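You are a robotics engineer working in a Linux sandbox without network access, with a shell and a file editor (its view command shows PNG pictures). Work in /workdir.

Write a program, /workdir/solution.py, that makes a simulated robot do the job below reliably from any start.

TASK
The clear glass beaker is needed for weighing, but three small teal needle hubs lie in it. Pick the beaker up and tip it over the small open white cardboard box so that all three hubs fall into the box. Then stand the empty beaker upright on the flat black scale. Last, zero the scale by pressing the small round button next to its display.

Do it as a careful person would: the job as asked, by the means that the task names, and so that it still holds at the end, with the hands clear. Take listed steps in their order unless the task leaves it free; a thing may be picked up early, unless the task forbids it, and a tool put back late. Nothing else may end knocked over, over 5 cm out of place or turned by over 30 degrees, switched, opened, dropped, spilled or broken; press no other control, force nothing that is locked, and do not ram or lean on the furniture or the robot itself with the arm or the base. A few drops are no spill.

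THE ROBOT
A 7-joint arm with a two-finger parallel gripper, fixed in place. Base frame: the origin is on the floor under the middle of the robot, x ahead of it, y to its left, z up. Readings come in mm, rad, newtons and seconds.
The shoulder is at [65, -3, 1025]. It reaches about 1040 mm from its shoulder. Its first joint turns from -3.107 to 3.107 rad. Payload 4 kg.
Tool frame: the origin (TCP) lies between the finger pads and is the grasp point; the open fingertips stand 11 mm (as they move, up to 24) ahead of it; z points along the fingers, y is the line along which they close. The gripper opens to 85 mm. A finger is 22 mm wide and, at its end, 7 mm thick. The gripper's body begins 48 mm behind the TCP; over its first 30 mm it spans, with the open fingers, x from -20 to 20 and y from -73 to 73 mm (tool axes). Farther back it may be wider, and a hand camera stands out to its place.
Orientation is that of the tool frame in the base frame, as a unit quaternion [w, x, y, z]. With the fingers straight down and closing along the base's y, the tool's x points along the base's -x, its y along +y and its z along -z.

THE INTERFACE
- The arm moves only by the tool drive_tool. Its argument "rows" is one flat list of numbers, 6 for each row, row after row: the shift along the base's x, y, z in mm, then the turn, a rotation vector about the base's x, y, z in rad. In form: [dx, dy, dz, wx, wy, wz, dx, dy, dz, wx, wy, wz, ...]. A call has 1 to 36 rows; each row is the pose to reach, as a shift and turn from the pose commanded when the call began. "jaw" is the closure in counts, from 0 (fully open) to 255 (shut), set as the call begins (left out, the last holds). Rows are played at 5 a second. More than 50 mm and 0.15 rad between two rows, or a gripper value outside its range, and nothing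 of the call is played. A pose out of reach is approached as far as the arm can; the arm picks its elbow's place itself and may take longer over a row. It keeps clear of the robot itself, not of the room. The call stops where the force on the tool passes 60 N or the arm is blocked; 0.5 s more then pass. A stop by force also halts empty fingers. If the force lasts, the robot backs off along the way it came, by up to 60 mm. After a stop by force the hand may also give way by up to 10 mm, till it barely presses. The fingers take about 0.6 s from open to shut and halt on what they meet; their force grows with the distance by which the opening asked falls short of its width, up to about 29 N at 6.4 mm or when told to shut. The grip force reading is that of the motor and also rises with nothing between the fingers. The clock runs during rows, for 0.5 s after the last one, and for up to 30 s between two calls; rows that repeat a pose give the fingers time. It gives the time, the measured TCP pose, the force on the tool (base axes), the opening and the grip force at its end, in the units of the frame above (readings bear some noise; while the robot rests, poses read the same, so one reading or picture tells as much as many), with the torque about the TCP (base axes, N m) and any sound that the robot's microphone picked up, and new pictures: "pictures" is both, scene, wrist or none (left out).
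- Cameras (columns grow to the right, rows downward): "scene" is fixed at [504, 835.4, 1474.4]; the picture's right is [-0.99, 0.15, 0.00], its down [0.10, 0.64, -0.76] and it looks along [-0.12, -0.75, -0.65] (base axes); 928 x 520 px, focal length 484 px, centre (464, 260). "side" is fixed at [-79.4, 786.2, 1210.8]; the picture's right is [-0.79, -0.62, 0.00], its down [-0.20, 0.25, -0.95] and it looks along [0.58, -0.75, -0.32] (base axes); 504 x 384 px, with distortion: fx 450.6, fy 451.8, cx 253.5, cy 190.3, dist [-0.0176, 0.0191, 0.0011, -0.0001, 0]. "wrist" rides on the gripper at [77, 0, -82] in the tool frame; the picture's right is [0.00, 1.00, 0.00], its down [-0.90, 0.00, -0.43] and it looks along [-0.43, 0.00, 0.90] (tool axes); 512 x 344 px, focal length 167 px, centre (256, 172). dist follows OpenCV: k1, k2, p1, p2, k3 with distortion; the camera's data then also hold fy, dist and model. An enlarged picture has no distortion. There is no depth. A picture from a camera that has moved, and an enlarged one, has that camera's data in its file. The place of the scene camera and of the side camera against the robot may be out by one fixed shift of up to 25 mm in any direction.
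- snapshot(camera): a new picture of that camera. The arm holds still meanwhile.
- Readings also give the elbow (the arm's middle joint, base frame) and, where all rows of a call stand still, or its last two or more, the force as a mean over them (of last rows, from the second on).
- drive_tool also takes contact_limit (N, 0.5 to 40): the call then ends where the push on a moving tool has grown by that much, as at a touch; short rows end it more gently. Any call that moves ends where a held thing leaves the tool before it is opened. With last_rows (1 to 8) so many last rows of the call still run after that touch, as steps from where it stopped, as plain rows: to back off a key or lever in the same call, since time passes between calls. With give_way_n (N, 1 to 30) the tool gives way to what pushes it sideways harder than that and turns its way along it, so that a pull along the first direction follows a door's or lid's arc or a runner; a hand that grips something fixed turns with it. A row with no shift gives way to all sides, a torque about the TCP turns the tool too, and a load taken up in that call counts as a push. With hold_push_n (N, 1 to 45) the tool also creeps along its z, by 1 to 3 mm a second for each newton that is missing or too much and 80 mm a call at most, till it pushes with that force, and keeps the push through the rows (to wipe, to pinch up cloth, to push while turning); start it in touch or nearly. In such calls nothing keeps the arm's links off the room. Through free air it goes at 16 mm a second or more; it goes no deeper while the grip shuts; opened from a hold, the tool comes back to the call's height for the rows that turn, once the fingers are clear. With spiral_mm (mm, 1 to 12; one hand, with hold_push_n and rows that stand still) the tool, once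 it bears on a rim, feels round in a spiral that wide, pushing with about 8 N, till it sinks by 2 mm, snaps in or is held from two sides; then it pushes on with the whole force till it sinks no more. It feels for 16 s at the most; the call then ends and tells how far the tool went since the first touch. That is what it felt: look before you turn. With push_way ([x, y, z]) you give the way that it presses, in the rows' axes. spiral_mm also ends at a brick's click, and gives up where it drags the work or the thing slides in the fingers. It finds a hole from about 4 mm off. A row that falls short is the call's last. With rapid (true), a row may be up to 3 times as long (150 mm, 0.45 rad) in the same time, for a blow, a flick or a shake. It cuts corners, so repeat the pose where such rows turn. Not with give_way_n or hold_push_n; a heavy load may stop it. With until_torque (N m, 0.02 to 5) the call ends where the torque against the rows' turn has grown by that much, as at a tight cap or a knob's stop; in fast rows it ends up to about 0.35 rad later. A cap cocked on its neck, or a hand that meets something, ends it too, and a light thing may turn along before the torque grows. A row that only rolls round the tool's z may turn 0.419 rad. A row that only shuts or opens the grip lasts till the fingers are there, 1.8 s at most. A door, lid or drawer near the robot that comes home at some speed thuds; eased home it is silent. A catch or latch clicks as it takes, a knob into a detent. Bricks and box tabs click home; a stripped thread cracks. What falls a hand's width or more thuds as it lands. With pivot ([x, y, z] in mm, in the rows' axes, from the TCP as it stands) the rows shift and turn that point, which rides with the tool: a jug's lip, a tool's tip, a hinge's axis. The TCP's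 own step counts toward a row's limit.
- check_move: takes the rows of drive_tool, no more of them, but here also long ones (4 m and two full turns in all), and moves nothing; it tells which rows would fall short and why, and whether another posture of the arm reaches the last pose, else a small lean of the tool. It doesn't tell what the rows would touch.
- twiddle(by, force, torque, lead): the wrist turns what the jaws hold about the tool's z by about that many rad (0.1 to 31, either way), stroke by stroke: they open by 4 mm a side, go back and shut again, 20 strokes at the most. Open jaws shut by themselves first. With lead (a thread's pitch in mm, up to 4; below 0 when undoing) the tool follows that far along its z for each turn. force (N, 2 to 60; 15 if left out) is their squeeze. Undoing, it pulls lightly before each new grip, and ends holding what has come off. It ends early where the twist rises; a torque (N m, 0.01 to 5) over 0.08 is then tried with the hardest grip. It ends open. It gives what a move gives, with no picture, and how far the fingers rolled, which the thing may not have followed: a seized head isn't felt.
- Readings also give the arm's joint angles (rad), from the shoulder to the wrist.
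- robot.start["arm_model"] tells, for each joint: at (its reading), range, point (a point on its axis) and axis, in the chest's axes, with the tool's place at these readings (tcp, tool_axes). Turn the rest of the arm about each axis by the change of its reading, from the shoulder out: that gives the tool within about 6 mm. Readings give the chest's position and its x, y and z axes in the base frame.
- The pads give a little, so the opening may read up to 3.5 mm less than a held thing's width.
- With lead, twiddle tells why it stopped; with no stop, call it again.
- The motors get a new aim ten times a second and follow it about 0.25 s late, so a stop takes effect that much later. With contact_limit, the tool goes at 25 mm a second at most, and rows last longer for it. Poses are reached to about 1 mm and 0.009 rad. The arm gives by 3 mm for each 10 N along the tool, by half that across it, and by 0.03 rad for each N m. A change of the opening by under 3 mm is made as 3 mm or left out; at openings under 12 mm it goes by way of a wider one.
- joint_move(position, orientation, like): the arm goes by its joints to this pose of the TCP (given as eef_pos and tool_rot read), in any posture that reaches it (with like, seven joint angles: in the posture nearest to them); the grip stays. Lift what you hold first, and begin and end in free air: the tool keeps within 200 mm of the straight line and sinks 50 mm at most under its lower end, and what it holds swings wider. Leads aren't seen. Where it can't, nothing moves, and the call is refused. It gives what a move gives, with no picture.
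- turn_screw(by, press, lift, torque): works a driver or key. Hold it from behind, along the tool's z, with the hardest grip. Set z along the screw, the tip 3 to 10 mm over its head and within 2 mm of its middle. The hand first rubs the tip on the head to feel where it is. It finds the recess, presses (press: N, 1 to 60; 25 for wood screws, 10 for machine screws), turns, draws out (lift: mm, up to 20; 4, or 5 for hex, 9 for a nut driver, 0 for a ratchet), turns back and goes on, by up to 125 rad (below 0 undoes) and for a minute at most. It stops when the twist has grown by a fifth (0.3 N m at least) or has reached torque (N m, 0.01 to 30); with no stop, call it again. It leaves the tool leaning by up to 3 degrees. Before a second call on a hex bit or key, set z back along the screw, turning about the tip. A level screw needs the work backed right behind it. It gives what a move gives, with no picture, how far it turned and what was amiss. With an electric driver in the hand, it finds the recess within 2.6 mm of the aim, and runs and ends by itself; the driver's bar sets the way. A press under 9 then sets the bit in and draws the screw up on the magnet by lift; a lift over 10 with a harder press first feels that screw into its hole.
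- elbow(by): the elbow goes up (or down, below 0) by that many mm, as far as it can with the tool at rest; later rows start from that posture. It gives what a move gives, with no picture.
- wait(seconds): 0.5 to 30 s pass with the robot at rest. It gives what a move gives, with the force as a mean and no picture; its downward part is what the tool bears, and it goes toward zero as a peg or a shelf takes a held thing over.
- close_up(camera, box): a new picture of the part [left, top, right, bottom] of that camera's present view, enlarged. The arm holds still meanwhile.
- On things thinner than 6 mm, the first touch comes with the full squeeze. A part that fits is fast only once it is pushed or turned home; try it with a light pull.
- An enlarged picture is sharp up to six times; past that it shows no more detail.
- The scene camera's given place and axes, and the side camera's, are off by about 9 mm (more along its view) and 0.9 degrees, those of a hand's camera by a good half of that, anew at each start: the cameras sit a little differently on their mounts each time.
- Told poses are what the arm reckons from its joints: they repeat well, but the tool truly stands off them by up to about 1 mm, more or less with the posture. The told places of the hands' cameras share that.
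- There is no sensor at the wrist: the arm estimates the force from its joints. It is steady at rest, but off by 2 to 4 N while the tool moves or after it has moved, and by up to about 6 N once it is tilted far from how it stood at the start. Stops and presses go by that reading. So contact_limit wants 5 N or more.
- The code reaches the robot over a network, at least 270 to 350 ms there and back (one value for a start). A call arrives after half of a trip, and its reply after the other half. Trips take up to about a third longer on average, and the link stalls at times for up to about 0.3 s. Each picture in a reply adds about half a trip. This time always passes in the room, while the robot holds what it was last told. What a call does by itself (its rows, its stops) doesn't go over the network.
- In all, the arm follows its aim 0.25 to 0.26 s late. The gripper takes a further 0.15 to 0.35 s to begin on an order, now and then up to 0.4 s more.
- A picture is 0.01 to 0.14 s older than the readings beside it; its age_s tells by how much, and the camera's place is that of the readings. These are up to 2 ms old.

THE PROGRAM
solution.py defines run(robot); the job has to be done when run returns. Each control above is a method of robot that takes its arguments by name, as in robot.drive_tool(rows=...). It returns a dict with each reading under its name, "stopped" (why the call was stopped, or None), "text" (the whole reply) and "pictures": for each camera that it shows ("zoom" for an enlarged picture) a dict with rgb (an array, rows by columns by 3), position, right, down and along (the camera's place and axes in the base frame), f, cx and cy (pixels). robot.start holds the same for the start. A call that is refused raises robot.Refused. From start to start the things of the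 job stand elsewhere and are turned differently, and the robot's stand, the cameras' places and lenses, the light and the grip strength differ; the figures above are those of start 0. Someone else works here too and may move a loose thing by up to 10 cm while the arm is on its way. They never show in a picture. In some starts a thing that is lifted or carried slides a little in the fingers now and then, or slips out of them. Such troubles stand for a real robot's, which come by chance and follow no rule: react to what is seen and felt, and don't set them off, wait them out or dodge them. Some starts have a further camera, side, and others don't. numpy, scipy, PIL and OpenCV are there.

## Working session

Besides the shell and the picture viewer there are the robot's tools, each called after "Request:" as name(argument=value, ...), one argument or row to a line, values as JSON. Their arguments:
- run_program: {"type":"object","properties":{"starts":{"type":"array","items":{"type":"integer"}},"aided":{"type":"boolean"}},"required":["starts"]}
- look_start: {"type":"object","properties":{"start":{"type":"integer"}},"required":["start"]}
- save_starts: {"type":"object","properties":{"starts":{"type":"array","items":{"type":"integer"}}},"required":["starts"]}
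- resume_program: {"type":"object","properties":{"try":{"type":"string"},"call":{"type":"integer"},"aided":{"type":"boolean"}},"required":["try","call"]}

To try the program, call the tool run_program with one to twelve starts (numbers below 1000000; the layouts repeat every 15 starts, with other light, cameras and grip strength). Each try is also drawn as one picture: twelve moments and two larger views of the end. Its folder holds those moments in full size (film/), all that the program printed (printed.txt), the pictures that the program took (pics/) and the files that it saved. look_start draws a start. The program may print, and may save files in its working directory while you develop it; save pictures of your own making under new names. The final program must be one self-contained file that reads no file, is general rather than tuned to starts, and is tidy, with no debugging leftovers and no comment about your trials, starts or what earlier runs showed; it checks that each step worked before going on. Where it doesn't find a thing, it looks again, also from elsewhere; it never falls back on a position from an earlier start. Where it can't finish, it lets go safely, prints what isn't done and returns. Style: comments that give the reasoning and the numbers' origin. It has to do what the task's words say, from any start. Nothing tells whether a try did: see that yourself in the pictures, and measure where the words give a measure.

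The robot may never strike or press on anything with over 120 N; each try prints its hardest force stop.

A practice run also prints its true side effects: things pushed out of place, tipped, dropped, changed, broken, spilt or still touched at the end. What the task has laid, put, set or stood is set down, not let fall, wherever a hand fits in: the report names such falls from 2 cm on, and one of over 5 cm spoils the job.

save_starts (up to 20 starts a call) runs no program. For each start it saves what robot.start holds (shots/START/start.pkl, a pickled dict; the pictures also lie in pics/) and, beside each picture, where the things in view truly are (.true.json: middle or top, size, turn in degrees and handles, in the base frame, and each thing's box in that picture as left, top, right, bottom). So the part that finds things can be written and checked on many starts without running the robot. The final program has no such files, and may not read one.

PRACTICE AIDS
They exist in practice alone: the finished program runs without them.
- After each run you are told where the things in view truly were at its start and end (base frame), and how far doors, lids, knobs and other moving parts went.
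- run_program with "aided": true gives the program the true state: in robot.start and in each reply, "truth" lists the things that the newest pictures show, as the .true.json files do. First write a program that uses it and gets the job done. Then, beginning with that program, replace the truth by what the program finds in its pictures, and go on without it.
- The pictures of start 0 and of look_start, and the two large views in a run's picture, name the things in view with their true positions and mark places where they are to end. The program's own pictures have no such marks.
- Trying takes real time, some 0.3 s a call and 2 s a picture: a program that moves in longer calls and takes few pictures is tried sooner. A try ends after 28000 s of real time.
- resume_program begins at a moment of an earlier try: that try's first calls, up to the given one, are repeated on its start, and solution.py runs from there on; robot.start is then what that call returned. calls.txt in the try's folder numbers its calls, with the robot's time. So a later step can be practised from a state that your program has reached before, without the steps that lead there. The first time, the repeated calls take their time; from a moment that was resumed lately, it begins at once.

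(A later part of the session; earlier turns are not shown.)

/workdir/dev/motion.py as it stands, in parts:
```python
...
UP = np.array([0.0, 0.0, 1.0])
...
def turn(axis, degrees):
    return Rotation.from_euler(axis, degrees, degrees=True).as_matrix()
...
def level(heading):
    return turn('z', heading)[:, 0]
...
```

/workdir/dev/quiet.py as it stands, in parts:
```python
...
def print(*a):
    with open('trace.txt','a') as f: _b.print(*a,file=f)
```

Request:
run_program(
  starts=[9,10,11,12,13,14,15,16,17,18,19,20],
  aided=true,
)

```text
start 9: the program ran to its end; ended at 120 s after 69 calls; force stops 0; side effects: none; picture: runs/007_start9/film.png
truly, at the start (base frame, mm): lab beaker middle [505.0, -80.0, 797.0], turned 79.0 degrees; needle box middle [639.0, -42.0, 779.0], turned -100.0 degrees; kitchen scale pan top [415.0, 428.0, 768.0], turned 0.0 degrees; kitchen scale tare button middle [470.0, 324.0, 769.0], slid to -0.0 (shut 0.0, open 2.0); alcohol bottle cap middle [500.0, 250.0, 893.0], turned 10.0 degrees; kitchen scale middle [415.0, 410.0, 759.0], turned 0.0 degrees; alcohol bottle middle [500.0, 250.0, 824.0], turned 10.0 degrees
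truly, at the end (base frame, mm): lab beaker middle [416.0, 426.0, 815.0], turned 59.0 degrees; needle box middle [639.0, -42.0, 779.0], turned -100.0 degrees; kitchen scale pan top [415.0, 428.0, 768.0], turned 0.0 degrees; kitchen scale tare button middle [470.0, 324.0, 769.0], slid to -0.0 (shut 0.0, open 2.0); alcohol bottle cap middle [500.0, 250.0, 893.0], turned 10.0 degrees; sharps bin flap middle [636.0, 328.0, 898.0], turned to 150.0 degrees (shut 0.0, open 150.0); alcohol bottle middle [500.0, 250.0, 824.0], turned 10.0 degrees; sharps bin middle [650.0, 290.0, 817.0], turned 20.0 degrees; kitchen scale middle [415.0, 410.0, 759.0], turned 0.0 degrees
truly, parts that move: kitchen scale tare button slides from 0 (shut) to 2 (open) mm: -0 at the start, -0 to 0.9 on the way, -0 at the end; sharps bin flap turns from 0 (shut) to 150 (open) degrees: 150 at the start, 150 to 150 on the way, 150 at the end

start 10: the program ran to its end; ended at 124 s after 69 calls; force stops 0; side effects: none; picture: runs/007_start10/film.png
truly, at the start (base frame, mm): lab beaker middle [431.0, 10.0, 797.0], turned -152.0 degrees; needle box middle [708.0, -10.0, 779.0], turned -84.0 degrees; kitchen scale pan top [465.0, 478.0, 768.0], turned 0.0 degrees; kitchen scale tare button middle [520.0, 374.0, 769.0], slid to -0.0 (shut 0.0, open 2.0); alcohol bottle cap middle [550.0, 300.0, 893.0], turned 10.0 degrees; alcohol bottle middle [550.0, 300.0, 824.0], turned 10.0 degrees; sharps bin flap middle [686.0, 378.0, 898.0], turned to 150.0 degrees (shut 0.0, open 150.0); sharps bin middle [700.0, 340.0, 817.0], turned 20.0 degrees
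truly, at the end (base frame, mm): lab beaker middle [465.0, 476.0, 815.0], turned 165.0 degrees; needle box middle [708.0, -10.0, 779.0], turned -84.0 degrees; kitchen scale pan top [465.0, 478.0, 768.0], turned 0.0 degrees; kitchen scale tare button middle [520.0, 374.0, 769.0], slid to -0.0 (shut 0.0, open 2.0); alcohol bottle cap middle [550.0, 300.0, 893.0], turned 10.0 degrees; sharps bin flap middle [686.0, 378.0, 898.0], turned to 150.0 degrees (shut 0.0, open 150.0); alcohol bottle middle [550.0, 300.0, 824.0], turned 10.0 degrees; sharps bin middle [700.0, 340.0, 817.0], turned 20.0 degrees; kitchen scale middle [465.0, 460.0, 759.0], turned 0.0 degrees
truly, parts that move: kitchen scale tare button slides from 0 (shut) to 2 (open) mm: -0 at the start, -0 to 1.4 on the way, -0 at the end; sharps bin flap turns from 0 (shut) to 150 (open) degrees: 150 at the start, 150 to 150 on the way, 150 at the end

start 11: the program ran to its end; ended at 118 s after 69 calls; force stops 0; side effects: none; picture: runs/007_start11/film.png
truly, at the start (base frame, mm): lab beaker middle [606.0, -16.0, 797.0], turned 57.0 degrees; needle box middle [629.0, -143.0, 779.0], turned -109.0 degrees; kitchen scale pan top [465.0, 378.0, 768.0], turned 0.0 degrees; kitchen scale tare button middle [520.0, 274.0, 769.0], slid to -0.0 (shut 0.0, open 2.0)
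truly, at the end (base frame, mm): lab beaker middle [465.0, 378.0, 815.0], turned 109.0 degrees; needle box middle [629.0, -143.0, 779.0], turned -108.0 degrees; kitchen scale pan top [465.0, 378.0, 768.0], turned 0.0 degrees; kitchen scale tare button middle [520.0, 274.0, 769.0], slid to -0.0 (shut 0.0, open 2.0); alcohol bottle cap middle [550.0, 200.0, 893.0], turned 10.0 degrees; sharps bin flap middle [686.0, 278.0, 898.0], turned to 150.0 degrees (shut 0.0, open 150.0); alcohol bottle middle [550.0, 200.0, 824.0], turned 10.0 degrees; sharps bin middle [700.0, 240.0, 817.0], turned 20.0 degrees; kitchen scale middle [465.0, 360.0, 759.0], turned 0.0 degrees
truly, parts that move: kitchen scale tare button slides from 0 (shut) to 2 (open) mm: -0 at the start, -0 to 1.5 on the way, -0 at the end; sharps bin flap turns from 0 (shut) to 150 (open) degrees: 150 at the start, 150 to 150 on the way, 150 at the end

start 12: the program ran to its end; ended at 125 s after 69 calls; force stops 0; side effects: none; picture: runs/007_start12/film.png
truly, at the start (base frame, mm): lab beaker middle [473.0, -168.0, 797.0], turned -97.0 degrees; needle box middle [629.0, -138.0, 779.0], turned -171.0 degrees; kitchen scale pan top [465.0, 378.0, 768.0], turned 0.0 degrees; kitchen scale tare button middle [520.0, 274.0, 769.0], slid to -0.0 (shut 0.0, open 2.0); alcohol bottle cap middle [550.0, 200.0, 893.0], turned 10.0 degrees; alcohol bottle middle [550.0, 200.0, 824.0], turned 10.0 degrees; sharps bin flap middle [686.0, 278.0, 898.0], turned to 150.0 degrees (shut 0.0, open 150.0); kitchen scale middle [465.0, 360.0, 759.0], turned 0.0 degrees; sharps bin middle [700.0, 240.0, 817.0], turned 20.0 degrees
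truly, at the end (base frame, mm): lab beaker middle [466.0, 379.0, 815.0], turned -124.0 degrees; needle box middle [629.0, -138.0, 779.0], turned -171.0 degrees; kitchen scale pan top [465.0, 378.0, 768.0], turned 0.0 degrees; kitchen scale tare button middle [520.0, 274.0, 769.0], slid to -0.0 (shut 0.0, open 2.0); alcohol bottle cap middle [550.0, 200.0, 893.0], turned 10.0 degrees; sharps bin flap middle [686.0, 278.0, 898.0], turned to 150.0 degrees (shut 0.0, open 150.0); alcohol bottle middle [550.0, 200.0, 824.0], turned 10.0 degrees; sharps bin middle [700.0, 240.0, 817.0], turned 20.0 degrees; kitchen scale middle [465.0, 360.0, 759.0], turned 0.0 degrees
truly, parts that move: kitchen scale tare button slides from 0 (shut) to 2 (open) mm: -0 at the start, -0 to 1 on the way, -0 at the end; sharps bin flap turns from 0 (shut) to 150 (open) degrees: 150 at the start, 150 to 150 on the way, 150 at the end

start 13: the program ran to its end; ended at 128 s after 70 calls; force stops 0; side effects: none; picture: runs/007_start13/film.png
truly, at the start (base frame, mm): lab beaker middle [483.0, -138.0, 797.0], turned 170.0 degrees; needle box middle [688.0, -156.0, 779.0], turned 92.0 degrees; kitchen scale pan top [465.0, 378.0, 768.0], turned 0.0 degrees; kitchen scale tare button middle [520.0, 274.0, 769.0], slid to -0.0 (shut 0.0, open 2.0); alcohol bottle cap middle [550.0, 200.0, 893.0], turned 10.0 degrees; alcohol bottle middle [550.0, 200.0, 824.0], turned 10.0 degrees
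truly, at the end (base frame, mm): lab beaker middle [465.0, 377.0, 815.0], turned 144.0 degrees; needle box middle [688.0, -156.0, 779.0], turned 92.0 degrees; kitchen scale pan top [465.0, 378.0, 768.0], turned 0.0 degrees; kitchen scale tare button middle [520.0, 274.0, 769.0], slid to -0.0 (shut 0.0, open 2.0); alcohol bottle cap middle [550.0, 200.0, 893.0], turned 10.0 degrees; sharps bin flap middle [686.0, 278.0, 898.0], turned to 150.0 degrees (shut 0.0, open 150.0); alcohol bottle middle [550.0, 200.0, 824.0], turned 10.0 degrees; sharps bin middle [700.0, 240.0, 817.0], turned 20.0 degrees; kitchen scale middle [465.0, 360.0, 759.0], turned 0.0 degrees
truly, parts that move: kitchen scale tare button slides from 0 (shut) to 2 (open) mm: -0 at the start, -0 to 1.5 on the way, -0 at the end; sharps bin flap turns from 0 (shut) to 150 (open) degrees: 150 at the start, 150 to 150 on the way, 150 at the end

start 14: the program ran to its end; ended at 118 s after 69 calls; force stops 0; side effects: none; picture: runs/007_start14/film.png
truly, at the start (base frame, mm): lab beaker middle [683.0, 78.0, 797.0], turned 122.0 degrees; needle box middle [543.0, -43.0, 779.0], turned -102.0 degrees; kitchen scale pan top [465.0, 428.0, 768.0], turned 0.0 degrees; kitchen scale tare button middle [520.0, 324.0, 769.0], slid to -0.0 (shut 0.0, open 2.0); alcohol bottle cap middle [550.0, 250.0, 893.0], turned 10.0 degrees; alcohol bottle middle [550.0, 250.0, 824.0], turned 10.0 degrees; sharps bin flap middle [686.0, 328.0, 898.0], turned to 150.0 degrees (shut 0.0, open 150.0); kitchen scale middle [465.0, 410.0, 759.0], turned 0.0 degrees
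truly, at the end (base frame, mm): lab beaker middle [466.0, 426.0, 815.0], turned 153.0 degrees; needle box middle [543.0, -43.0, 779.0], turned -102.0 degrees; kitchen scale pan top [465.0, 428.0, 768.0], turned 0.0 degrees; kitchen scale tare button middle [520.0, 324.0, 769.0], slid to -0.0 (shut 0.0, open 2.0); alcohol bottle cap middle [550.0, 250.0, 893.0], turned 10.0 degrees; sharps bin flap middle [686.0, 328.0, 898.0], turned to 150.0 degrees (shut 0.0, open 150.0); alcohol bottle middle [550.0, 250.0, 824.0], turned 10.0 degrees; sharps bin middle [700.0, 290.0, 817.0], turned 20.0 degrees; kitchen scale middle [465.0, 410.0, 759.0], turned 0.0 degrees
truly, parts that move: kitchen scale tare button slides from 0 (shut) to 2 (open) mm: -0 at the start, -0 to 1.3 on the way, -0 at the end; sharps bin flap turns from 0 (shut) to 150 (open) degrees: 150 at the start, 150 to 150 on the way, 150 at the end

start 15: the program ran to its end; ended at 133 s after 70 calls; force stops 0; side effects: none; picture: runs/007_start15/film.png
truly, at the start (base frame, mm): lab beaker middle [414.0, -79.0, 797.0], turned -170.0 degrees; needle box middle [636.0, -83.0, 779.0], turned -76.0 degrees; kitchen scale pan top [465.0, 428.0, 768.0], turned 0.0 degrees; kitchen scale tare button middle [520.0, 324.0, 769.0], slid to -0.0 (shut 0.0, open 2.0)
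truly, at the end (base frame, mm): lab beaker middle [468.0, 426.0, 815.0], turned 154.0 degrees; needle box middle [636.0, -83.0, 779.0], turned -76.0 degrees; kitchen scale pan top [465.0, 428.0, 768.0], turned 0.0 degrees; kitchen scale tare button middle [520.0, 324.0, 769.0], slid to -0.0 (shut 0.0, open 2.0); alcohol bottle cap middle [550.0, 250.0, 893.0], turned 10.0 degrees; sharps bin flap middle [686.0, 328.0, 898.0], turned to 150.0 degrees (shut 0.0, open 150.0); alcohol bottle middle [550.0, 250.0, 824.0], turned 10.0 degrees; sharps bin middle [700.0, 290.0, 817.0], turned 20.0 degrees; kitchen scale middle [465.0, 410.0, 759.0], turned 0.0 degrees
truly, parts that move: kitchen scale tare button slides from 0 (shut) to 2 (open) mm: -0 at the start, -0 to 1.4 on the way, -0 at the end; sharps bin flap turns from 0 (shut) to 150 (open) degrees: 150 at the start, 150 to 150 on the way, 150 at the end

start 16: the program ran to its end; ended at 130 s after 70 calls; force stops 0; side effects: none; picture: runs/007_start16/film.png
truly, at the start (base frame, mm): lab beaker middle [412.0, 48.0, 797.0], turned -7.0 degrees; needle box middle [622.0, -101.0, 779.0], turned 100.0 degrees; kitchen scale pan top [465.0, 428.0, 768.0], turned 0.0 degrees; kitchen scale tare button middle [520.0, 324.0, 769.0], slid to -0.0 (shut 0.0, open 2.0); alcohol bottle cap middle [550.0, 250.0, 893.0], turned 10.0 degrees
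truly, at the end (base frame, mm): lab beaker middle [465.0, 430.0, 815.0], turned -58.0 degrees; needle box middle [622.0, -101.0, 779.0], turned 100.0 degrees; kitchen scale pan top [465.0, 428.0, 768.0], turned 0.0 degrees; kitchen scale tare button middle [520.0, 324.0, 769.0], slid to -0.0 (shut 0.0, open 2.0); alcohol bottle cap middle [550.0, 250.0, 893.0], turned 10.0 degrees; sharps bin flap middle [686.0, 328.0, 898.0], turned to 150.0 degrees (shut 0.0, open 150.0); alcohol bottle middle [550.0, 250.0, 824.0], turned 10.0 degrees; sharps bin middle [700.0, 290.0, 817.0], turned 20.0 degrees; kitchen scale middle [465.0, 410.0, 759.0], turned 0.0 degrees
truly, parts that move: kitchen scale tare button slides from 0 (shut) to 2 (open) mm: -0 at the start, -0 to 1.4 on the way, -0 at the end; sharps bin flap turns from 0 (shut) to 150 (open) degrees: 150 at the start, 150 to 150 on the way, 150 at the end

start 17: the program ran to its end; ended at 122 s after 69 calls; force stops 0; side effects: none; picture: runs/007_start17/film.png
truly, at the start (base frame, mm): lab beaker middle [534.0, -81.0, 797.0], turned -120.0 degrees; needle box middle [789.0, -5.0, 779.0], turned -85.0 degrees; kitchen scale pan top [515.0, 428.0, 768.0], turned 0.0 degrees; kitchen scale tare button middle [570.0, 324.0, 769.0], slid to -0.0 (shut 0.0, open 2.0); alcohol bottle cap middle [600.0, 250.0, 893.0], turned 10.0 degrees
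truly, at the end (base frame, mm): lab beaker middle [516.0, 428.0, 815.0], turned -137.0 degrees; needle box middle [789.0, -5.0, 779.0], turned -85.0 degrees; kitchen scale pan top [515.0, 428.0, 768.0], turned 0.0 degrees; kitchen scale tare button middle [570.0, 324.0, 769.0], slid to -0.0 (shut 0.0, open 2.0); alcohol bottle cap middle [600.0, 250.0, 893.0], turned 10.0 degrees; sharps bin flap middle [736.0, 328.0, 898.0], turned to 150.0 degrees (shut 0.0, open 150.0); alcohol bottle middle [600.0, 250.0, 824.0], turned 10.0 degrees; sharps bin middle [750.0, 290.0, 817.0], turned 20.0 degrees; kitchen scale middle [515.0, 410.0, 759.0], turned 0.0 degrees
truly, parts that move: kitchen scale tare button slides from 0 (shut) to 2 (open) mm: -0 at the start, -0 to 1.1 on the way, -0 at the end; sharps bin flap turns from 0 (shut) to 150 (open) degrees: 150 at the start, 150 to 150 on the way, 150 at the end

start 18: the program ran to its end; ended at 125 s after 69 calls; force stops 0; side effects: none; picture: runs/007_start18/film.png
truly, at the start (base frame, mm): lab beaker middle [577.0, -69.0, 797.0], turned -69.0 degrees; needle box middle [547.0, 64.0, 779.0], turned -120.0 degrees; kitchen scale pan top [465.0, 428.0, 768.0], turned 0.0 degrees; kitchen scale tare button middle [520.0, 324.0, 769.0], slid to -0.0 (shut 0.0, open 2.0); alcohol bottle cap middle [550.0, 250.0, 893.0], turned 10.0 degrees; alcohol bottle middle [550.0, 250.0, 824.0], turned 10.0 degrees
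truly, at the end (base frame, mm): lab beaker middle [464.0, 429.0, 815.0], turned -98.0 degrees; needle box middle [547.0, 64.0, 779.0], turned -120.0 degrees; kitchen scale pan top [465.0, 428.0, 768.0], turned 0.0 degrees; kitchen scale tare button middle [520.0, 324.0, 769.0], slid to -0.0 (shut 0.0, open 2.0); alcohol bottle cap middle [550.0, 250.0, 893.0], turned 10.0 degrees; sharps bin flap middle [686.0, 328.0, 898.0], turned to 150.0 degrees (shut 0.0, open 150.0); alcohol bottle middle [550.0, 250.0, 824.0], turned 10.0 degrees; sharps bin middle [700.0, 290.0, 817.0], turned 20.0 degrees; kitchen scale middle [465.0, 410.0, 759.0], turned 0.0 degrees
truly, parts that move: kitchen scale tare button slides from 0 (shut) to 2 (open) mm: -0 at the start, -0 to 1.4 on the way, -0 at the end; sharps bin flap turns from 0 (shut) to 150 (open) degrees: 150 at the start, 150 to 150 on the way, 150 at the end

start 19: the program ran to its end; ended at 123 s after 70 calls; force stops 0; side effects: none; picture: runs/007_start19/film.png
truly, at the start (base frame, mm): lab beaker middle [413.0, 3.0, 797.0], turned 76.0 degrees; needle box middle [733.0, -52.0, 779.0], turned -86.0 degrees; kitchen scale pan top [415.0, 428.0, 768.0], turned 0.0 degrees; kitchen scale tare button middle [470.0, 324.0, 769.0], slid to -0.0 (shut 0.0, open 2.0); alcohol bottle cap middle [500.0, 250.0, 893.0], turned 10.0 degrees; alcohol bottle middle [500.0, 250.0, 824.0], turned 10.0 degrees; sharps bin flap middle [636.0, 328.0, 898.0], turned to 150.0 degrees (shut 0.0, open 150.0); sharps bin middle [650.0, 290.0, 817.0], turned 20.0 degrees; kitchen scale middle [415.0, 410.0, 759.0], turned 0.0 degrees
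truly, at the end (base frame, mm): lab beaker middle [416.0, 428.0, 815.0], turned 30.0 degrees; needle box middle [733.0, -52.0, 779.0], turned -86.0 degrees; kitchen scale pan top [415.0, 428.0, 768.0], turned 0.0 degrees; kitchen scale tare button middle [470.0, 324.0, 769.0], slid to -0.0 (shut 0.0, open 2.0); alcohol bottle cap middle [500.0, 250.0, 893.0], turned 10.0 degrees; sharps bin flap middle [636.0, 328.0, 898.0], turned to 150.0 degrees (shut 0.0, open 150.0); alcohol bottle middle [500.0, 250.0, 824.0], turned 10.0 degrees; sharps bin middle [650.0, 290.0, 817.0], turned 20.0 degrees; kitchen scale middle [415.0, 410.0, 759.0], turned 0.0 degrees
truly, parts that move: kitchen scale tare button slides from 0 (shut) to 2 (open) mm: -0 at the start, -0 to 1.3 on the way, -0 at the end; sharps bin flap turns from 0 (shut) to 150 (open) degrees: 150 at the start, 150 to 150 on the way, 150 at the end

start 20: the program ran to its end; ended at 114 s after 69 calls; force stops 0; side effects: none; picture: runs/007_start20/film.png
truly, at the start (base frame, mm): lab beaker middle [600.0, 65.0, 797.0], turned 86.0 degrees; needle box middle [723.0, 42.0, 779.0], turned 41.0 degrees; kitchen scale pan top [515.0, 428.0, 768.0], turned 0.0 degrees; kitchen scale tare button middle [570.0, 324.0, 769.0], slid to -0.0 (shut 0.0, open 2.0); alcohol bottle cap middle [600.0, 250.0, 893.0], turned 10.0 degrees; alcohol bottle middle [600.0, 250.0, 824.0], turned 10.0 degrees
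truly, at the end (base frame, mm): lab beaker middle [525.0, 426.0, 815.0], turned 129.0 degrees; needle box middle [723.0, 42.0, 779.0], turned 41.0 degrees; kitchen scale pan top [515.0, 428.0, 768.0], turned 0.0 degrees; kitchen scale tare button middle [570.0, 324.0, 769.0], slid to -0.0 (shut 0.0, open 2.0); alcohol bottle cap middle [600.0, 250.0, 893.0], turned 10.0 degrees; sharps bin flap middle [736.0, 328.0, 898.0], turned to 150.0 degrees (shut 0.0, open 150.0); alcohol bottle middle [600.0, 250.0, 824.0], turned 10.0 degrees; sharps bin middle [750.0, 290.0, 817.0], turned 20.0 degrees; kitchen scale middle [515.0, 410.0, 759.0], turned 0.0 degrees
truly, parts that move: kitchen scale tare button slides from 0 (shut) to 2 (open) mm: -0 at the start, -0 to 1.2 on the way, -0 at the end; sharps bin flap turns from 0 (shut) to 150 (open) degrees: 150 at the start, 150 to 150 on the way, 150 at the end
```

```bash
cd /workdir; grep -E 'MOVED|LOST|short' runs/007_start*/trace.txt | cut -c1-100; cat > /tmp/s.py <<'EOF'
import pickle,glob,numpy as np
for d in sorted(glob.glob('runs/00[67]_start*'),key=lambda s:int(s.split('start')[1])):
    L=pickle.load(open(d+'/log.pkl','rb')); ref=None; out=[]; prev=None
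    for e in L:
        b=[t for t in e['truth'] if t['name']=='lab beaker']
        if b and 50<e['width']<80:
            p,R=e['pose']; c=R.T@(np.array(b[0]['centre'])-p)
            if prev is not None and np.linalg.norm(c-prev)>2.8: out.append((e['tag'],np.round(c,0).tolist(),b[0]['tilt']))
            prev=c
    print(d.split('/')[1],out)
EOF
python3 /tmp/s.py; grep -E 'in tool|touch' runs/007_start20/trace.txt | cut -c1-70
```

```text
006_start1 []
006_start2 [('up', [-18.0, 1.0, 9.0], 0)]
006_start3 []
006_start4 [('up', [-17.0, 2.0, 9.0], 0)]
006_start5 []
006_start6 []
006_start7 []
006_start8 []
007_start9 []
007_start10 []
007_start11 []
007_start12 []
007_start13 []
007_start14 [('up', [-22.0, 1.0, 6.0], 5)]
007_start15 [('overscale', [-29.0, 1.0, 7.0], 6)]
007_start16 [('up', [-17.0, 0.0, 9.0], 0)]
007_start17 []
007_start18 []
007_start19 []
007_start20 [('overbox', [-24.0, 1.0, 9.0], 1), ('low', [-27.0, 2.0, 9.0], 8)]
    shut beaker in tool [-16.6   1.3   9.5] tilt 0 hubs [[620.0, 60.0,
    lift beaker in tool [-17.9   1.1   9.5] tilt 0 hubs [[620.0, 61.0,
    overbox beaker in tool [-23.6   1.1   9.4] tilt 1 hubs [[721.0, -2
    tilt55 beaker in tool [-22.8   1.6   9.1] tilt 51 hubs [[707.0, -5
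    tilt85 beaker in tool [-22.7   1.6   8.6] tilt 83 hubs [[718.0, -6
    tilt95 beaker in tool [-22.3   0.1   9.2] tilt 91 hubs [[723.0, -6
    tilt105 beaker in tool [-21.9   0.2   8.9] tilt 104 hubs [[728.0, 
    tilt115 beaker in tool [-22.2  -0.2   8.9] tilt 112 hubs []
    tilt125 beaker in tool [-21.2   0.5   9.6] tilt 123 hubs []
    tilt200 beaker in tool [-21.9   0.5   8.9] tilt 129 hubs []
    up beaker in tool [-21.5   1.4   9.4] tilt 6 hubs []
    check beaker in tool [-22.    1.8   9.6] tilt 6 hubs []
    check_z beaker in tool [-22.    1.8   9.6] tilt 6 hubs []
    overscale beaker in tool [-21.1   1.2   9.6] tilt 6 hubs []
    low beaker in tool [-26.9   1.7   9.1] tilt 8 hubs []
touch at [-0.01513489  0.28851119 13.41595971]
    down beaker in tool [-27.6   1.5   9.3] tilt 8 hubs []
```

```bash
cd /workdir; cat > dev/data.py <<'EOF'
import pickle,glob,numpy as np,cv2
def runs(pat='00[67]'):
    for d in sorted(glob.glob(f'/workdir/runs/{pat}_start*'),key=lambda s:int(s.split('start')[1])):
        yield int(d.split('start')[1]),pickle.load(open(d+'/log.pkl','rb'))
def tag(L,t): return [e for e in L if e['tag']==t][-1]
def truth(L,name,upto=None):
    for e in L:
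        for t in e['truth'] or []:
            if t['name']==name: return t
def tile(ims,cols,out='/tmp/a.png'):
    h=max(i.shape[0] for i in ims);w=max(i.shape[1] for i in ims)
    m=np.zeros((h*((len(ims)+cols-1)//cols),w*cols,3),np.uint8)
    for k,i in enumerate(ims):
        if i.ndim==2: i=np.dstack([i]*3)
        m[h*(k//cols):h*(k//cols)+i.shape[0],w*(k%cols):w*(k%cols)+i.shape[1]]=i
    cv2.imwrite(out,m[...,::-1])
EOF
cat > /tmp/f.py <<'EOF'
import sys; sys.path.insert(0,'dev')
from data import *
def proj(pic,P):
    d=np.asarray(P,float)-pic['position']; z=d@pic['along']
    return np.stack([pic['cx']+pic['f']*(d@pic['right'])/z,pic['cy']+pic['f']*(d@pic['down'])/z],-1)
ims=[]
for n,L in runs():
    if n not in (1,2,4,7,10,13): continue
    e=tag(L,'fingers%d'%(n%3)); pic=e['pic']; p,R=e['pose']
    im=(255*(pic['rgb']/255.)**0.7).astype(np.uint8)
    for s in (-1,1):
        q=proj(pic,p+np.array([[11,s*42.5,-26],[11,s*42.5,11],[-11,s*42.5,11],[-11,s*42.5,-26],[11,s*42.5,-26],[11,s*49.5,-26],[11,s*49.5,11],[11,s*42.5,11]])@R.T)
        cv2.polylines(im,[np.round(q).astype(np.int32)],False,(255,0,0),1)
    ims.append(im); print(n,e['width'],np.round(R.T@(pic['position']-p),2),np.round(R.T@pic['along'],4))
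tile(ims,3)
EOF
python3 /tmp/f.py
```

```text
1 85.2 [ 77.6   -0.6  -80.76] [-0.4294  0.0019  0.9032]
2 85.1 [ 77.92  -0.66 -80.76] [-0.4305  0.0024  0.9026]
4 85.1 [ 76.69  -0.38 -81.17] [-0.4311  0.002   0.9023]
7 85.3 [ 76.96  -0.9  -81.01] [-0.4316 -0.      0.902 ]
10 85.1 [ 77.87  -0.39 -80.64] [-0.4308  0.002   0.9025]
13 85.3 [ 76.35  -1.39 -81.14] [-0.4316  0.0038  0.902 ]
```

View /tmp/a.png

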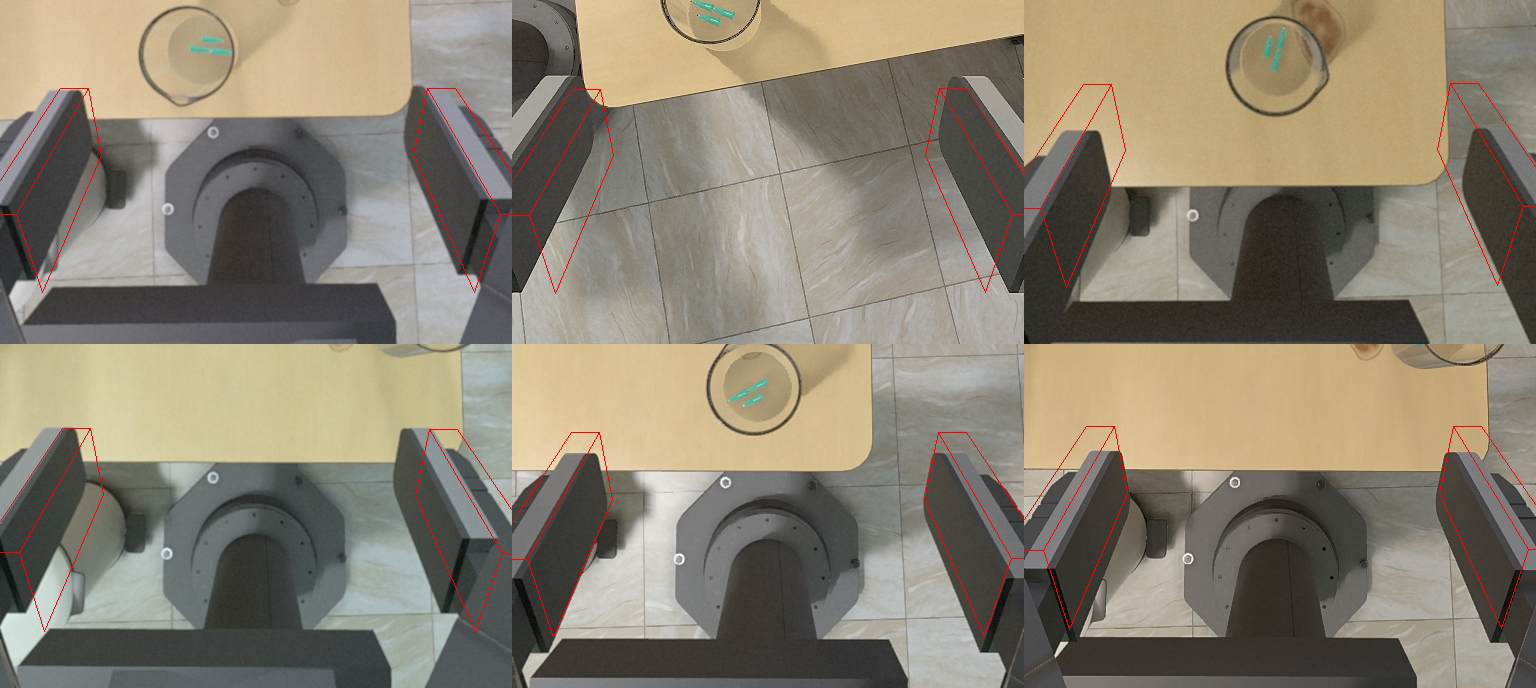

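```bash
cd /workdir; cat > /tmp/n.py <<'EOF'
import sys; sys.path.insert(0,'dev')
from data import *
A=[];B=[]
for n,L in runs():
    for e in L:
        p,R=e['pose'];pic=e['pic']
        A.append(R.T@(pic['position']-p)); B.append(R.T@np.c_[pic['right'],pic['down'],pic['along']])
print(np.mean(A,0),np.std(A,0)); print(np.mean(B,0)); print(np.degrees(np.arctan2(-np.mean(B,0)[0,2],np.mean(B,0)[2,2])))
EOF
python3 /tmp/n.py
cat > dev/vision.py <<'EOF'
from scipy.optimize import least_squares

CAMERA_AT = np.array([77.0, 0.0, -81.5])
CAMERA_AXES = turn('y', -25.5) @ turn('z', 90)

class View:
    def __init__(self, picture, mount=np.zeros(6)):
        self.rgb = np.asarray(picture['rgb'])
        self.log = np.log(self.rgb.astype(np.float32) + 12)
        self.f = picture['f']
        self.middle = np.array([picture['cx'], picture['cy']]) - 0.5
        told = np.column_stack([picture[k] for k in ('right', 'down', 'along')])
        R = told @ CAMERA_AXES.T
        self.tool = np.asarray(picture['position']) - R @ CAMERA_AT, R
        self.remount(mount)
    def remount(self, mount):
        p, R = self.tool
        self.position = p + R @ (CAMERA_AT + mount[:3])
        self.axes = R @ Rotation.from_rotvec(mount[3:], degrees=True).as_matrix() @ CAMERA_AXES
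    def pixels(self, points):
        d = (points - self.position) @ self.axes
        return self.middle + self.f * d[..., :2] / np.maximum(d[..., 2:], 1.0)
    def sample(self, points, image=None):
        image = self.log if image is None else image
        uv = self.pixels(points).astype(np.float32)
        rows = uv.reshape(uv.shape[0], -1, 2)
        out = cv2.remap(image, rows, None, cv2.INTER_LINEAR, borderValue=(np.nan,) * 3)
        return out.reshape(uv.shape[:-1] + image.shape[2:])
    def on_level(self, uv, z):
        ray = np.append((np.asarray(uv) - self.middle) / self.f, 1.0) @ self.axes.T
        return self.position + ray * (z - self.position[2]) / ray[2]

def dark_line(before, on, after):
    return np.nan_to_num(np.minimum(before.mean(-1), after.mean(-1)) - on.mean(-1)) / 0.15
def step_edge(before, on, after):
    return np.nan_to_num(np.abs(after - before).max(-1)) / 0.3

def strength(view, points, across, feature):
    return feature(*(view.sample(points + k * across) for k in (-1, 0, 1)))

def support(view, points, across, feature):
    return np.clip(strength(view, points, across, feature), 0, 1).mean(-1)

def refine(views, model, start, feature, reaches, prior=None):
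    params = np.array(start, float)
    for reach in reaches:
        found = []
        for view in views:
            points, across = model(view, params)
            unit = across / np.linalg.norm(across, axis=1, keepdims=True)
            offsets = np.linspace(-reach, reach, 41)
            line = points[:, None] + offsets[:, None] * unit[:, None]
            s = cv2.GaussianBlur(strength(view, line, across[:, None], feature), (0, 0), 2.0 , sigmaY=0.1)
            best = (s * (1 - 0.4 * (offsets / reach) ** 2)).argmax(1)
            index = np.arange(len(points))
            weight = np.clip(s[index, best], 0, 1) * (best > 0) * (best < 40)
            ...
EOF
```

```text
[ 77.03550557  -0.10414266 -81.05854078] [0.51256065 0.60730598 0.46602467]
[[ 1.30562460e-04 -9.02468090e-01 -4.30768259e-01]
 [ 1.00000202e+00  5.00188783e-05  1.98981988e-04]
 [-1.54698654e-04 -4.30764169e-01  9.02466819e-01]]
25.516221007414256
```

```bash
cd /workdir; cat > dev/vision.py <<'EOF'
from scipy.optimize import least_squares

CAMERA_AT = np.array([77.0, 0.0, -81.1])
CAMERA_AXES = turn('y', -25.52) @ turn('z', 90)

class View:
    def __init__(self, picture, mount=np.zeros(6)):
        self.rgb = np.asarray(picture['rgb'])
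        self.log = np.log(cv2.GaussianBlur(self.rgb.astype(np.float32), (0, 0), 0.6) + 12)
        self.f = picture['f']
        self.middle = np.array([picture['cx'], picture['cy']]) - 0.5
        told = np.column_stack([picture[k] for k in ('right', 'down', 'along')])
        R = Rotation.from_matrix(told @ CAMERA_AXES.T).as_matrix()
        self.tool = np.asarray(picture['position']) - R @ CAMERA_AT, R
        self.remount(mount)
    def remount(self, mount):
        p, R = self.tool
        self.position = p + R @ (CAMERA_AT + mount[:3])
        self.axes = R @ Rotation.from_rotvec(mount[3:], degrees=True).as_matrix() @ CAMERA_AXES
    def from_tool(self, points):
        return self.tool[0] + points @ self.tool[1].T
    def pixels(self, points):
        d = (points - self.position) @ self.axes
        return self.middle + self.f * d[..., :2] / np.maximum(d[..., 2:], 1.0)
    def sample(self, points):
        uv = self.pixels(points).astype(np.float32)
        out = cv2.remap(self.log, uv.reshape(len(uv), -1, 2), None, cv2.INTER_LINEAR, borderValue=(np.nan,) * 3)
        return out.reshape(uv.shape[:-1] + (3,))
    def on_level(self, uv, z):
        ray = np.append((np.asarray(uv) - self.middle) / self.f, 1.0) @ self.axes.T
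        return self.position + ray * (z - self.position[2]) / ray[2]

def dark_line(before, on, after):
    return np.nan_to_num(np.minimum(before.mean(-1), after.mean(-1)) - on.mean(-1)) / 0.12
def step_edge(before, on, after):
    return np.nan_to_num(np.abs(after - before).max(-1)) / 0.3

def strength(view, points, across, feature):
    return feature(*(view.sample(points + k * across) for k in (-1, 0, 1)))

def support(view, points, across, feature):
    return np.clip(strength(view, points, across, feature), 0, 1).mean(-1)

def refine(views, model, start, feature, reaches, spread):
    start = params = np.array(start, float)
    for reach in reaches:
        offsets = np.linspace(-reach, reach, 2 * int(4 * reach) + 1)
        marks = []
        for view in views:
            points, across = model(view, params)
            line = points[:, None] + offsets[:, None] * across[:, None]
            s = cv2.GaussianBlur(strength(view, line, across[:, None], feature).astype(np.float32), (9, 1), 1.5)
            k = np.clip((s * (1 - 0.5 * (offsets / reach) ** 2)).argmax(1), 1, len(offsets) - 2)
            a, b, c = (s[np.arange(len(s)), k + i] for i in (-1, 0, 1))
            at = offsets[k] + 0.25 * np.clip((c - a) / np.maximum(4 * b - 2 * a - 2 * c, 1e-6), -1, 1)
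            along = view.pixels(points + np.roll(across, 0) * 0.01) - view.pixels(points)
            marks.append((view.pixels(points + at[:, None] * across), np.clip(b, 0, 1)))
        def misfit(q):
            out = []
            for view, (uv, weight) in zip(views, marks):
                points, across = model(view, q)
                origin = view.pixels(points)
                ...
EOF
echo
```

```text
(no output)
```

```bash
cd /workdir; cat > dev/vision.py <<'EOF'
from scipy.optimize import least_squares

CAMERA_AT = np.array([77.0, 0.0, -81.1])
CAMERA_AXES = turn('y', -25.52) @ turn('z', 90)
NO_ERROR = np.zeros(3), np.eye(3)

class View:
    def __init__(self, picture, mount=NO_ERROR):
        self.rgb = np.asarray(picture['rgb'])
        self.log = np.log(cv2.GaussianBlur(self.rgb.astype(np.float32), (0, 0), 0.6) + 12)
        self.f = picture['f']
        self.middle = np.array([picture['cx'], picture['cy']]) - 0.5
        told = np.column_stack([picture[k] for k in ('right', 'down', 'along')])
        R = Rotation.from_matrix(told @ CAMERA_AXES.T).as_matrix()
        self.tool = np.asarray(picture['position']) - R @ CAMERA_AT, R
        self.remount(mount)
    def remount(self, mount):
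        self.position, R = compose(self.tool, compose(mount, (CAMERA_AT, np.eye(3))))
        self.axes = R @ CAMERA_AXES
    def pixels(self, points):
        d = (points - self.position) @ self.axes
        return self.middle + self.f * d[..., :2] / np.maximum(d[..., 2:], 1.0)
    def sample(self, points):
        uv = self.pixels(points).astype(np.float32)
        out = cv2.remap(self.log, uv.reshape(len(uv), -1, 2), None, cv2.INTER_LINEAR, borderValue=(np.nan,) * 3)
        return out.reshape(uv.shape[:-1] + (3,))
    def on_level(self, uv, z):
        ray = np.append((np.asarray(uv) - self.middle) / self.f, 1.0) @ self.axes.T
        return self.position + ray * (z - self.position[2]) / ray[2]

def compose(a, b):
    return a[0] + a[1] @ b[0], a[1] @ b[1]

def line(a, b, across, count):
    points = np.linspace(a, b, count)
    return np.stack([points, np.tile(np.subtract(b, a) / np.linalg.norm(np.subtract(b, a)), (count, 1)), np.tile(across, (count, 1))], 1)

def ring(radius, count, width, centre=(0, 0, 0)):
    out = np.array([level(a) for a in np.arange(count) * 360 / count])
    return np.stack([centre + radius * out, np.cross(UP, out), width * out], 1)

def rectangle(size, corner, count, width, centre=(0, 0, 0)):
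    sides = []
    for k in range(4):
        out, along = level(90 * k), level(90 * k + 90)
        middle, end = centre + out * size[k % 2] / 2, along * (size[1 - k % 2] / 2 - corner)
        sides.append(line(middle - end, middle + end, width * out, count))
    return np.vstack(sides)

def placed(outline, pose):
    moved = outline @ pose[1].T
    return moved[:, 0] + pose[0], moved[:, 1], moved[:, 2]

def dark_line(before, on, after):
    return np.nan_to_num(np.minimum(before.mean(-1), after.mean(-1)) - on.mean(-1)) / 0.12
def step_edge(before, on, after):
    return np.nan_to_num(np.abs(after - before).max(-1)) / 0.3

def strength(view, points, across, feature):
    return feature(*(view.sample(points + k * across) for k in (-1, 0, 1)))

def support(view, outline, poses, feature):
    p, R = np.array([q[0] for q in poses]), np.array([q[1] for q in poses]).transpose(0, 2, 1)
    return np.clip(strength(view, p[:, None] + outline[:, 0] @ R, outline[:, 2] @ R, feature), 0, 1).mean(1)

def refine(views, outline, feature, pose_of, start, spread, reaches=(2, 1.25, 1)):
    params = start = np.array(start, float)
    for reach in reaches:
        offsets = np.arange(-reach, reach + 0.1, 0.25)
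        marks = []
        for view in views:
            points, along, across = placed(outline, pose_of(view, params))
            s = strength(view, points[:, None] + offsets[:, None] * across[:, None], across[:, None], feature)
            s = cv2.GaussianBlur(np.maximum(s, 0).astype(np.float32), (7, 1), 1.3, borderType=cv2.BORDER_REPLICATE)
            k = np.clip((s * (1 - 0.3 * (offsets / reach) ** 2)).argmax(1), 1, len(offsets) - 2)
            a, b, c = (s[np.arange(len(s)), k + i] for i in (-1, 0, 1))
            at = offsets[k] + 0.25 * np.clip((c - a) / np.maximum(4 * b - 2 * a - 2 * c, 1e-6), -1, 1)
            tangent = view.pixels(points + along) - view.pixels(points)
            normal = tangent[:, ::-1] * [1, -1] / np.maximum(np.linalg.norm(tangent, axis=1, keepdims=True), 1e-9)
            marks.append((view.pixels(points + at[:, None] * across), normal * np.clip(b, 0, 1)[:, None]))
        def misfit(q):
            edges = [((view.pixels(placed(outline, pose_of(view, q))[0]) - uv) * normal).sum(1) for view, (uv, normal) in zip(views, marks)]
            return np.concatenate(edges + [0.5 * (q - start) / spread])
        params = least_squares(misfit, params, loss='soft_l1', f_scale=0.5).x
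    return params

PADS = np.vstack([part for s in (-1, 1) for part in (
    line((11, s * 44, 11), (11, s * 47.5, 11), (0, 0, 1.2), 4),
    line((7, s * 42.5, 11), (-7, s * 42.5, 11), (0, 0.6 * s, -0.9), 8),
    line((-11, s * 42.5, 6), (-11, s * 42.5, -22), (0, 0.8 * s, 0), 10),
    line((11, s * 42.5, 7), (11, s * 42.5, -22), (0, 0.6 * s, 0), 10),
    line((11, s * 49.5, 7), (11, s * 49.5, -22), (0, 0.6 * s, 0), 10))])

def find_mount(views):
    def pose_of(view, q):
        return compose(view.tool, (q[:3], Rotation.from_rotvec(q[3:], degrees=True).as_matrix()))
    best = np.zeros(3)
    for step, count in ((1.5, 12), (0.5, 3)):
        grid = best + step * np.mgrid[(slice(-count, count + 1),) * 3].reshape(3, -1).T
        wide = PADS * [[1], [1], [step / 0.75]]
        score = sum(support(v, wide, [(v.tool[0] + v.tool[1] @ g, v.tool[1]) for g in grid], step_edge) for v in views)
        best = grid[score.argmax()]
    q = refine(views, PADS, step_edge, pose_of, [*best, 0, 0, 0], [5, 5, 5, 0.3, 0.3, 0.3], (2.5, 1.5, 1.25))
    fit = np.mean([support(v, PADS, [pose_of(v, q)], step_edge)[0] for v in views])
    R = Rotation.from_rotvec(-q[3:], degrees=True).as_matrix()
    return (-R @ q[:3], R), fit, q
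EOF
cat > dev/lib.py <<'EOF'
import sys; sys.path.insert(0,'/workdir/dev')
from data import *
exec(open('/workdir/dev/motion.py').read()); exec(open('/workdir/dev/vision.py').read())
np.set_printoptions(suppress=True,precision=2,linewidth=200)
def draw(view,outline,pose,im=None,col=(255,0,0),gam=0.7):
    if im is None: im=(255*(view.rgb/255.)**gam).astype(np.uint8)
    for u in view.pixels(placed(outline,pose)[0]): cv2.circle(im,tuple(np.clip(np.round(u),-999,9999).astype(int)),1,col,-1)
    return im
EOF
cat > /tmp/f.py <<'EOF'
exec(open('dev/lib.py').read())
ims=[];M={}
RIM=ring(34.7,60,2.5)
for n,L in runs():
    V=[View(tag(L,f'fingers{k}')['pic']) for k in range(3)]
    t=time.time(); mount,fit,q=find_mount(V); M[n]=mount; t=time.time()-t
    b=np.array(truth(L,'lab beaker')['centre'][:2]+[845.])
    errs=[]
    for tg in ('survey1','survey2','above','pre','at'):
        v=View(tag(L,tg)['pic'],mount)
        g=b+np.mgrid[-6:6.1:1,-6:6.1:1,-8:8.1:2].reshape(3,-1).T
        s=support(v,RIM,[(x,np.eye(3)) for x in g],dark_line)
        r=refine([v],RIM,dark_line,lambda v,q:(q,np.eye(3)),g[s.argmax()],[20,20,20])
        errs.append(np.round(r-b,1))
    print(n,q,round(fit,2),*errs)
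    if n in (2,4,7,10,13,19): ims.append(draw(V[0],PADS,compose(V[0].tool,(q[:3],Rotation.from_rotvec(q[3:],degrees=True).as_matrix()))))
tile(ims,3); pickle.dump(M,open('/tmp/mounts.pkl','wb')); print(t)
EOF
python3 /tmp/f.py
```

```text
1 [-0.55 -2.25  1.47  0.22 -2.27 -0.8 ] 0.78 [ 14.8   3.  -13.8] [ 3.1 11.8  2. ] [4.4 4.6 0.7] [ 2.1 -2.2  3.3] [ 2.9 -1.4  0.1]
2 [ 9.12 -0.26 -6.47  0.28 -0.99  0.58] 0.68 [ 3.9 -1.2  1.2] [ 0.8  4.4 -8.1] [0.3 0.3 0.2] [-2.  -0.5  0.7] [-1.7 -0.2  0.1]
3 [ 7.23 -1.79 -5.52  1.15 -3.1   1.31] 0.7 [16.3 -6.1  9.1] [10.5 12.2 -2.4] [ 5.6 -0.6  6.9] [ 1.1 -1.5  2.2] [-0.7 -1.3  1.6]
4 [ -0.68   1.45 -13.69   0.01  -2.28  -0.74] 0.64 [  9.8   2.1 -10.5] [-0.3 11.6  0.5] [-0.   7.7  2.2] [-1.3  2.7  2.7] [-1.   2.2  1.5]
5 [ 1.5   1.87  1.42 -0.28 -2.66  0.18] 0.77 [9.9 0.1 8.4] [ 3.9  9.3 10.7] [ 3.  -0.8  4. ] [-0.6  2.3  2.5] [-0.9  2.2  1. ]
6 [-4.77  0.97 -6.66  0.23 -1.63 -0.36] 0.77 [ 9.8  1.  -5.7] [1.6 8.7 1.5] [3.6 3.3 1.3] [ 0.9 -0.5  2.7] [1.  0.3 0.3]
7 [-0.79 -4.43  3.17  0.25 -2.73  0.51] 0.77 [12.5 -2.5 -3.5] [ -0.4  12.9 -12.5] [3.5 4.6 0.1] [-0.9  2.6  0.5] [-3.1  0.6  1.3]
8 [  3.97  -1.41 -13.23   0.18  -1.88   0.  ] 0.6 [ 7.1  0.6 -0.7] [-0.1  7.2  3.8] [0.4 1.9 2.2] [-1.4 -0.7  1.5] [-0.8 -0.1 -0.5]
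9 [-2.14 -0.8   0.66 -0.26 -2.95  0.27] 0.79 [14.1  0.3 -2.6] [ 2.1 15.6 -4.8] [4.6 4.8 2.9] [-0.2  2.2  2.8] [-1.3  1.8  0.5]
10 [-4.23 -0.85 -2.34 -0.18 -2.45 -0.34] 0.76 [ 9.7  0.1 -8.2] [-0.5 10.3  6.4] [0.1 4.  2.9] [-1.7 -0.5  2. ] [-1.5 -1.   0.2]
11 [ 5.99  4.15  0.65 -0.26 -2.37 -1.  ] 0.75 [11.3  1.   9.3] [ 3.5 14.  -0.6] [ 5.  -1.9  4.1] [-1.4  1.5  5.4] [-0.1  0.7  2. ]
12 [ 9.14 -1.91 -8.79 -0.3  -1.22  0.52] 0.66 [ 5.5 -1.6 -0.4] [-0.4  3.6 -7.4] [ 1.4 -0.2  2.4] [-0.4 -1.7  1.2] [-0.2 -1.3 -0. ]
13 [-6.55  0.91  1.16  0.22 -1.59  0.32] 0.81 [ 4.5 -0.6 -0.9] [-2.   6.6 -9.6] [-0.1  1.8  1.3] [-3.   0.3  1.3] [-2.4  0.6 -0.3]
14 [-2.21  0.37  5.73 -0.43 -2.52 -0.67] 0.81 [ 4.8 -0.  16.6] [ 0.9 10.   7.2] [3.7 2.1 1.9] [ 1.   1.9 -0.2] [-1.2  2.1  0.6]
15 [-1.08  2.2   2.06  0.2  -3.08 -0.15] 0.79 [10.8 -4.5 -8. ] [ 0.4 11.6 -7.3] [2.3 2.8 3.4] [-1.8  0.   2.3] [-2.6 -0.3  0.5]
16 [-1.93  0.98  4.39 -0.4  -2.33 -0.35] 0.8 [  9.8   0.3 -13.7] [ 5.7  2.6 10.1] [3.1 1.4 2.1] [ 0.9 -2.9  2.6] [ 1.6 -1.5 -0.3]
17 [ 1.63  1.11 -7.13  1.   -2.41  1.17] 0.72 [10.8 -6.4  4.7] [ 5.2  7.5 -9. ] [ 4.1 -1.8  1.2] [-1.1 -2.   0.4] [-2.2 -1.7 -0.2]
18 [-0.43  2.21  9.68 -0.43 -1.21 -0.33] 0.8 [ 6.7 -2.5  0.7] [ 0.5  4.2 -7.1] [ 0.5 -1.5  1.9] [-0.9 -4.4  1.8] [-0.2 -3.7  0.1]
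19 [-1.5   0.59 -0.25  0.51 -2.77  0.08] 0.76 [ 11.6   1.6 -13.8] [ 1.8 13.9  3.1] [1.7 6.  4.5] [-0.   2.3  2.5] [-1.   1.5  1.1]
20 [ 2.34  1.63 -1.1   0.67 -2.59  0.3 ] 0.76 [ 9.4 -1.5 10.7] [ 3.8  8.2 10.2] [ 2.8 -1.4  5.1] [0.3 1.4 2.5] [-0.6  1.6  1.8]
1.5953247547149658
```

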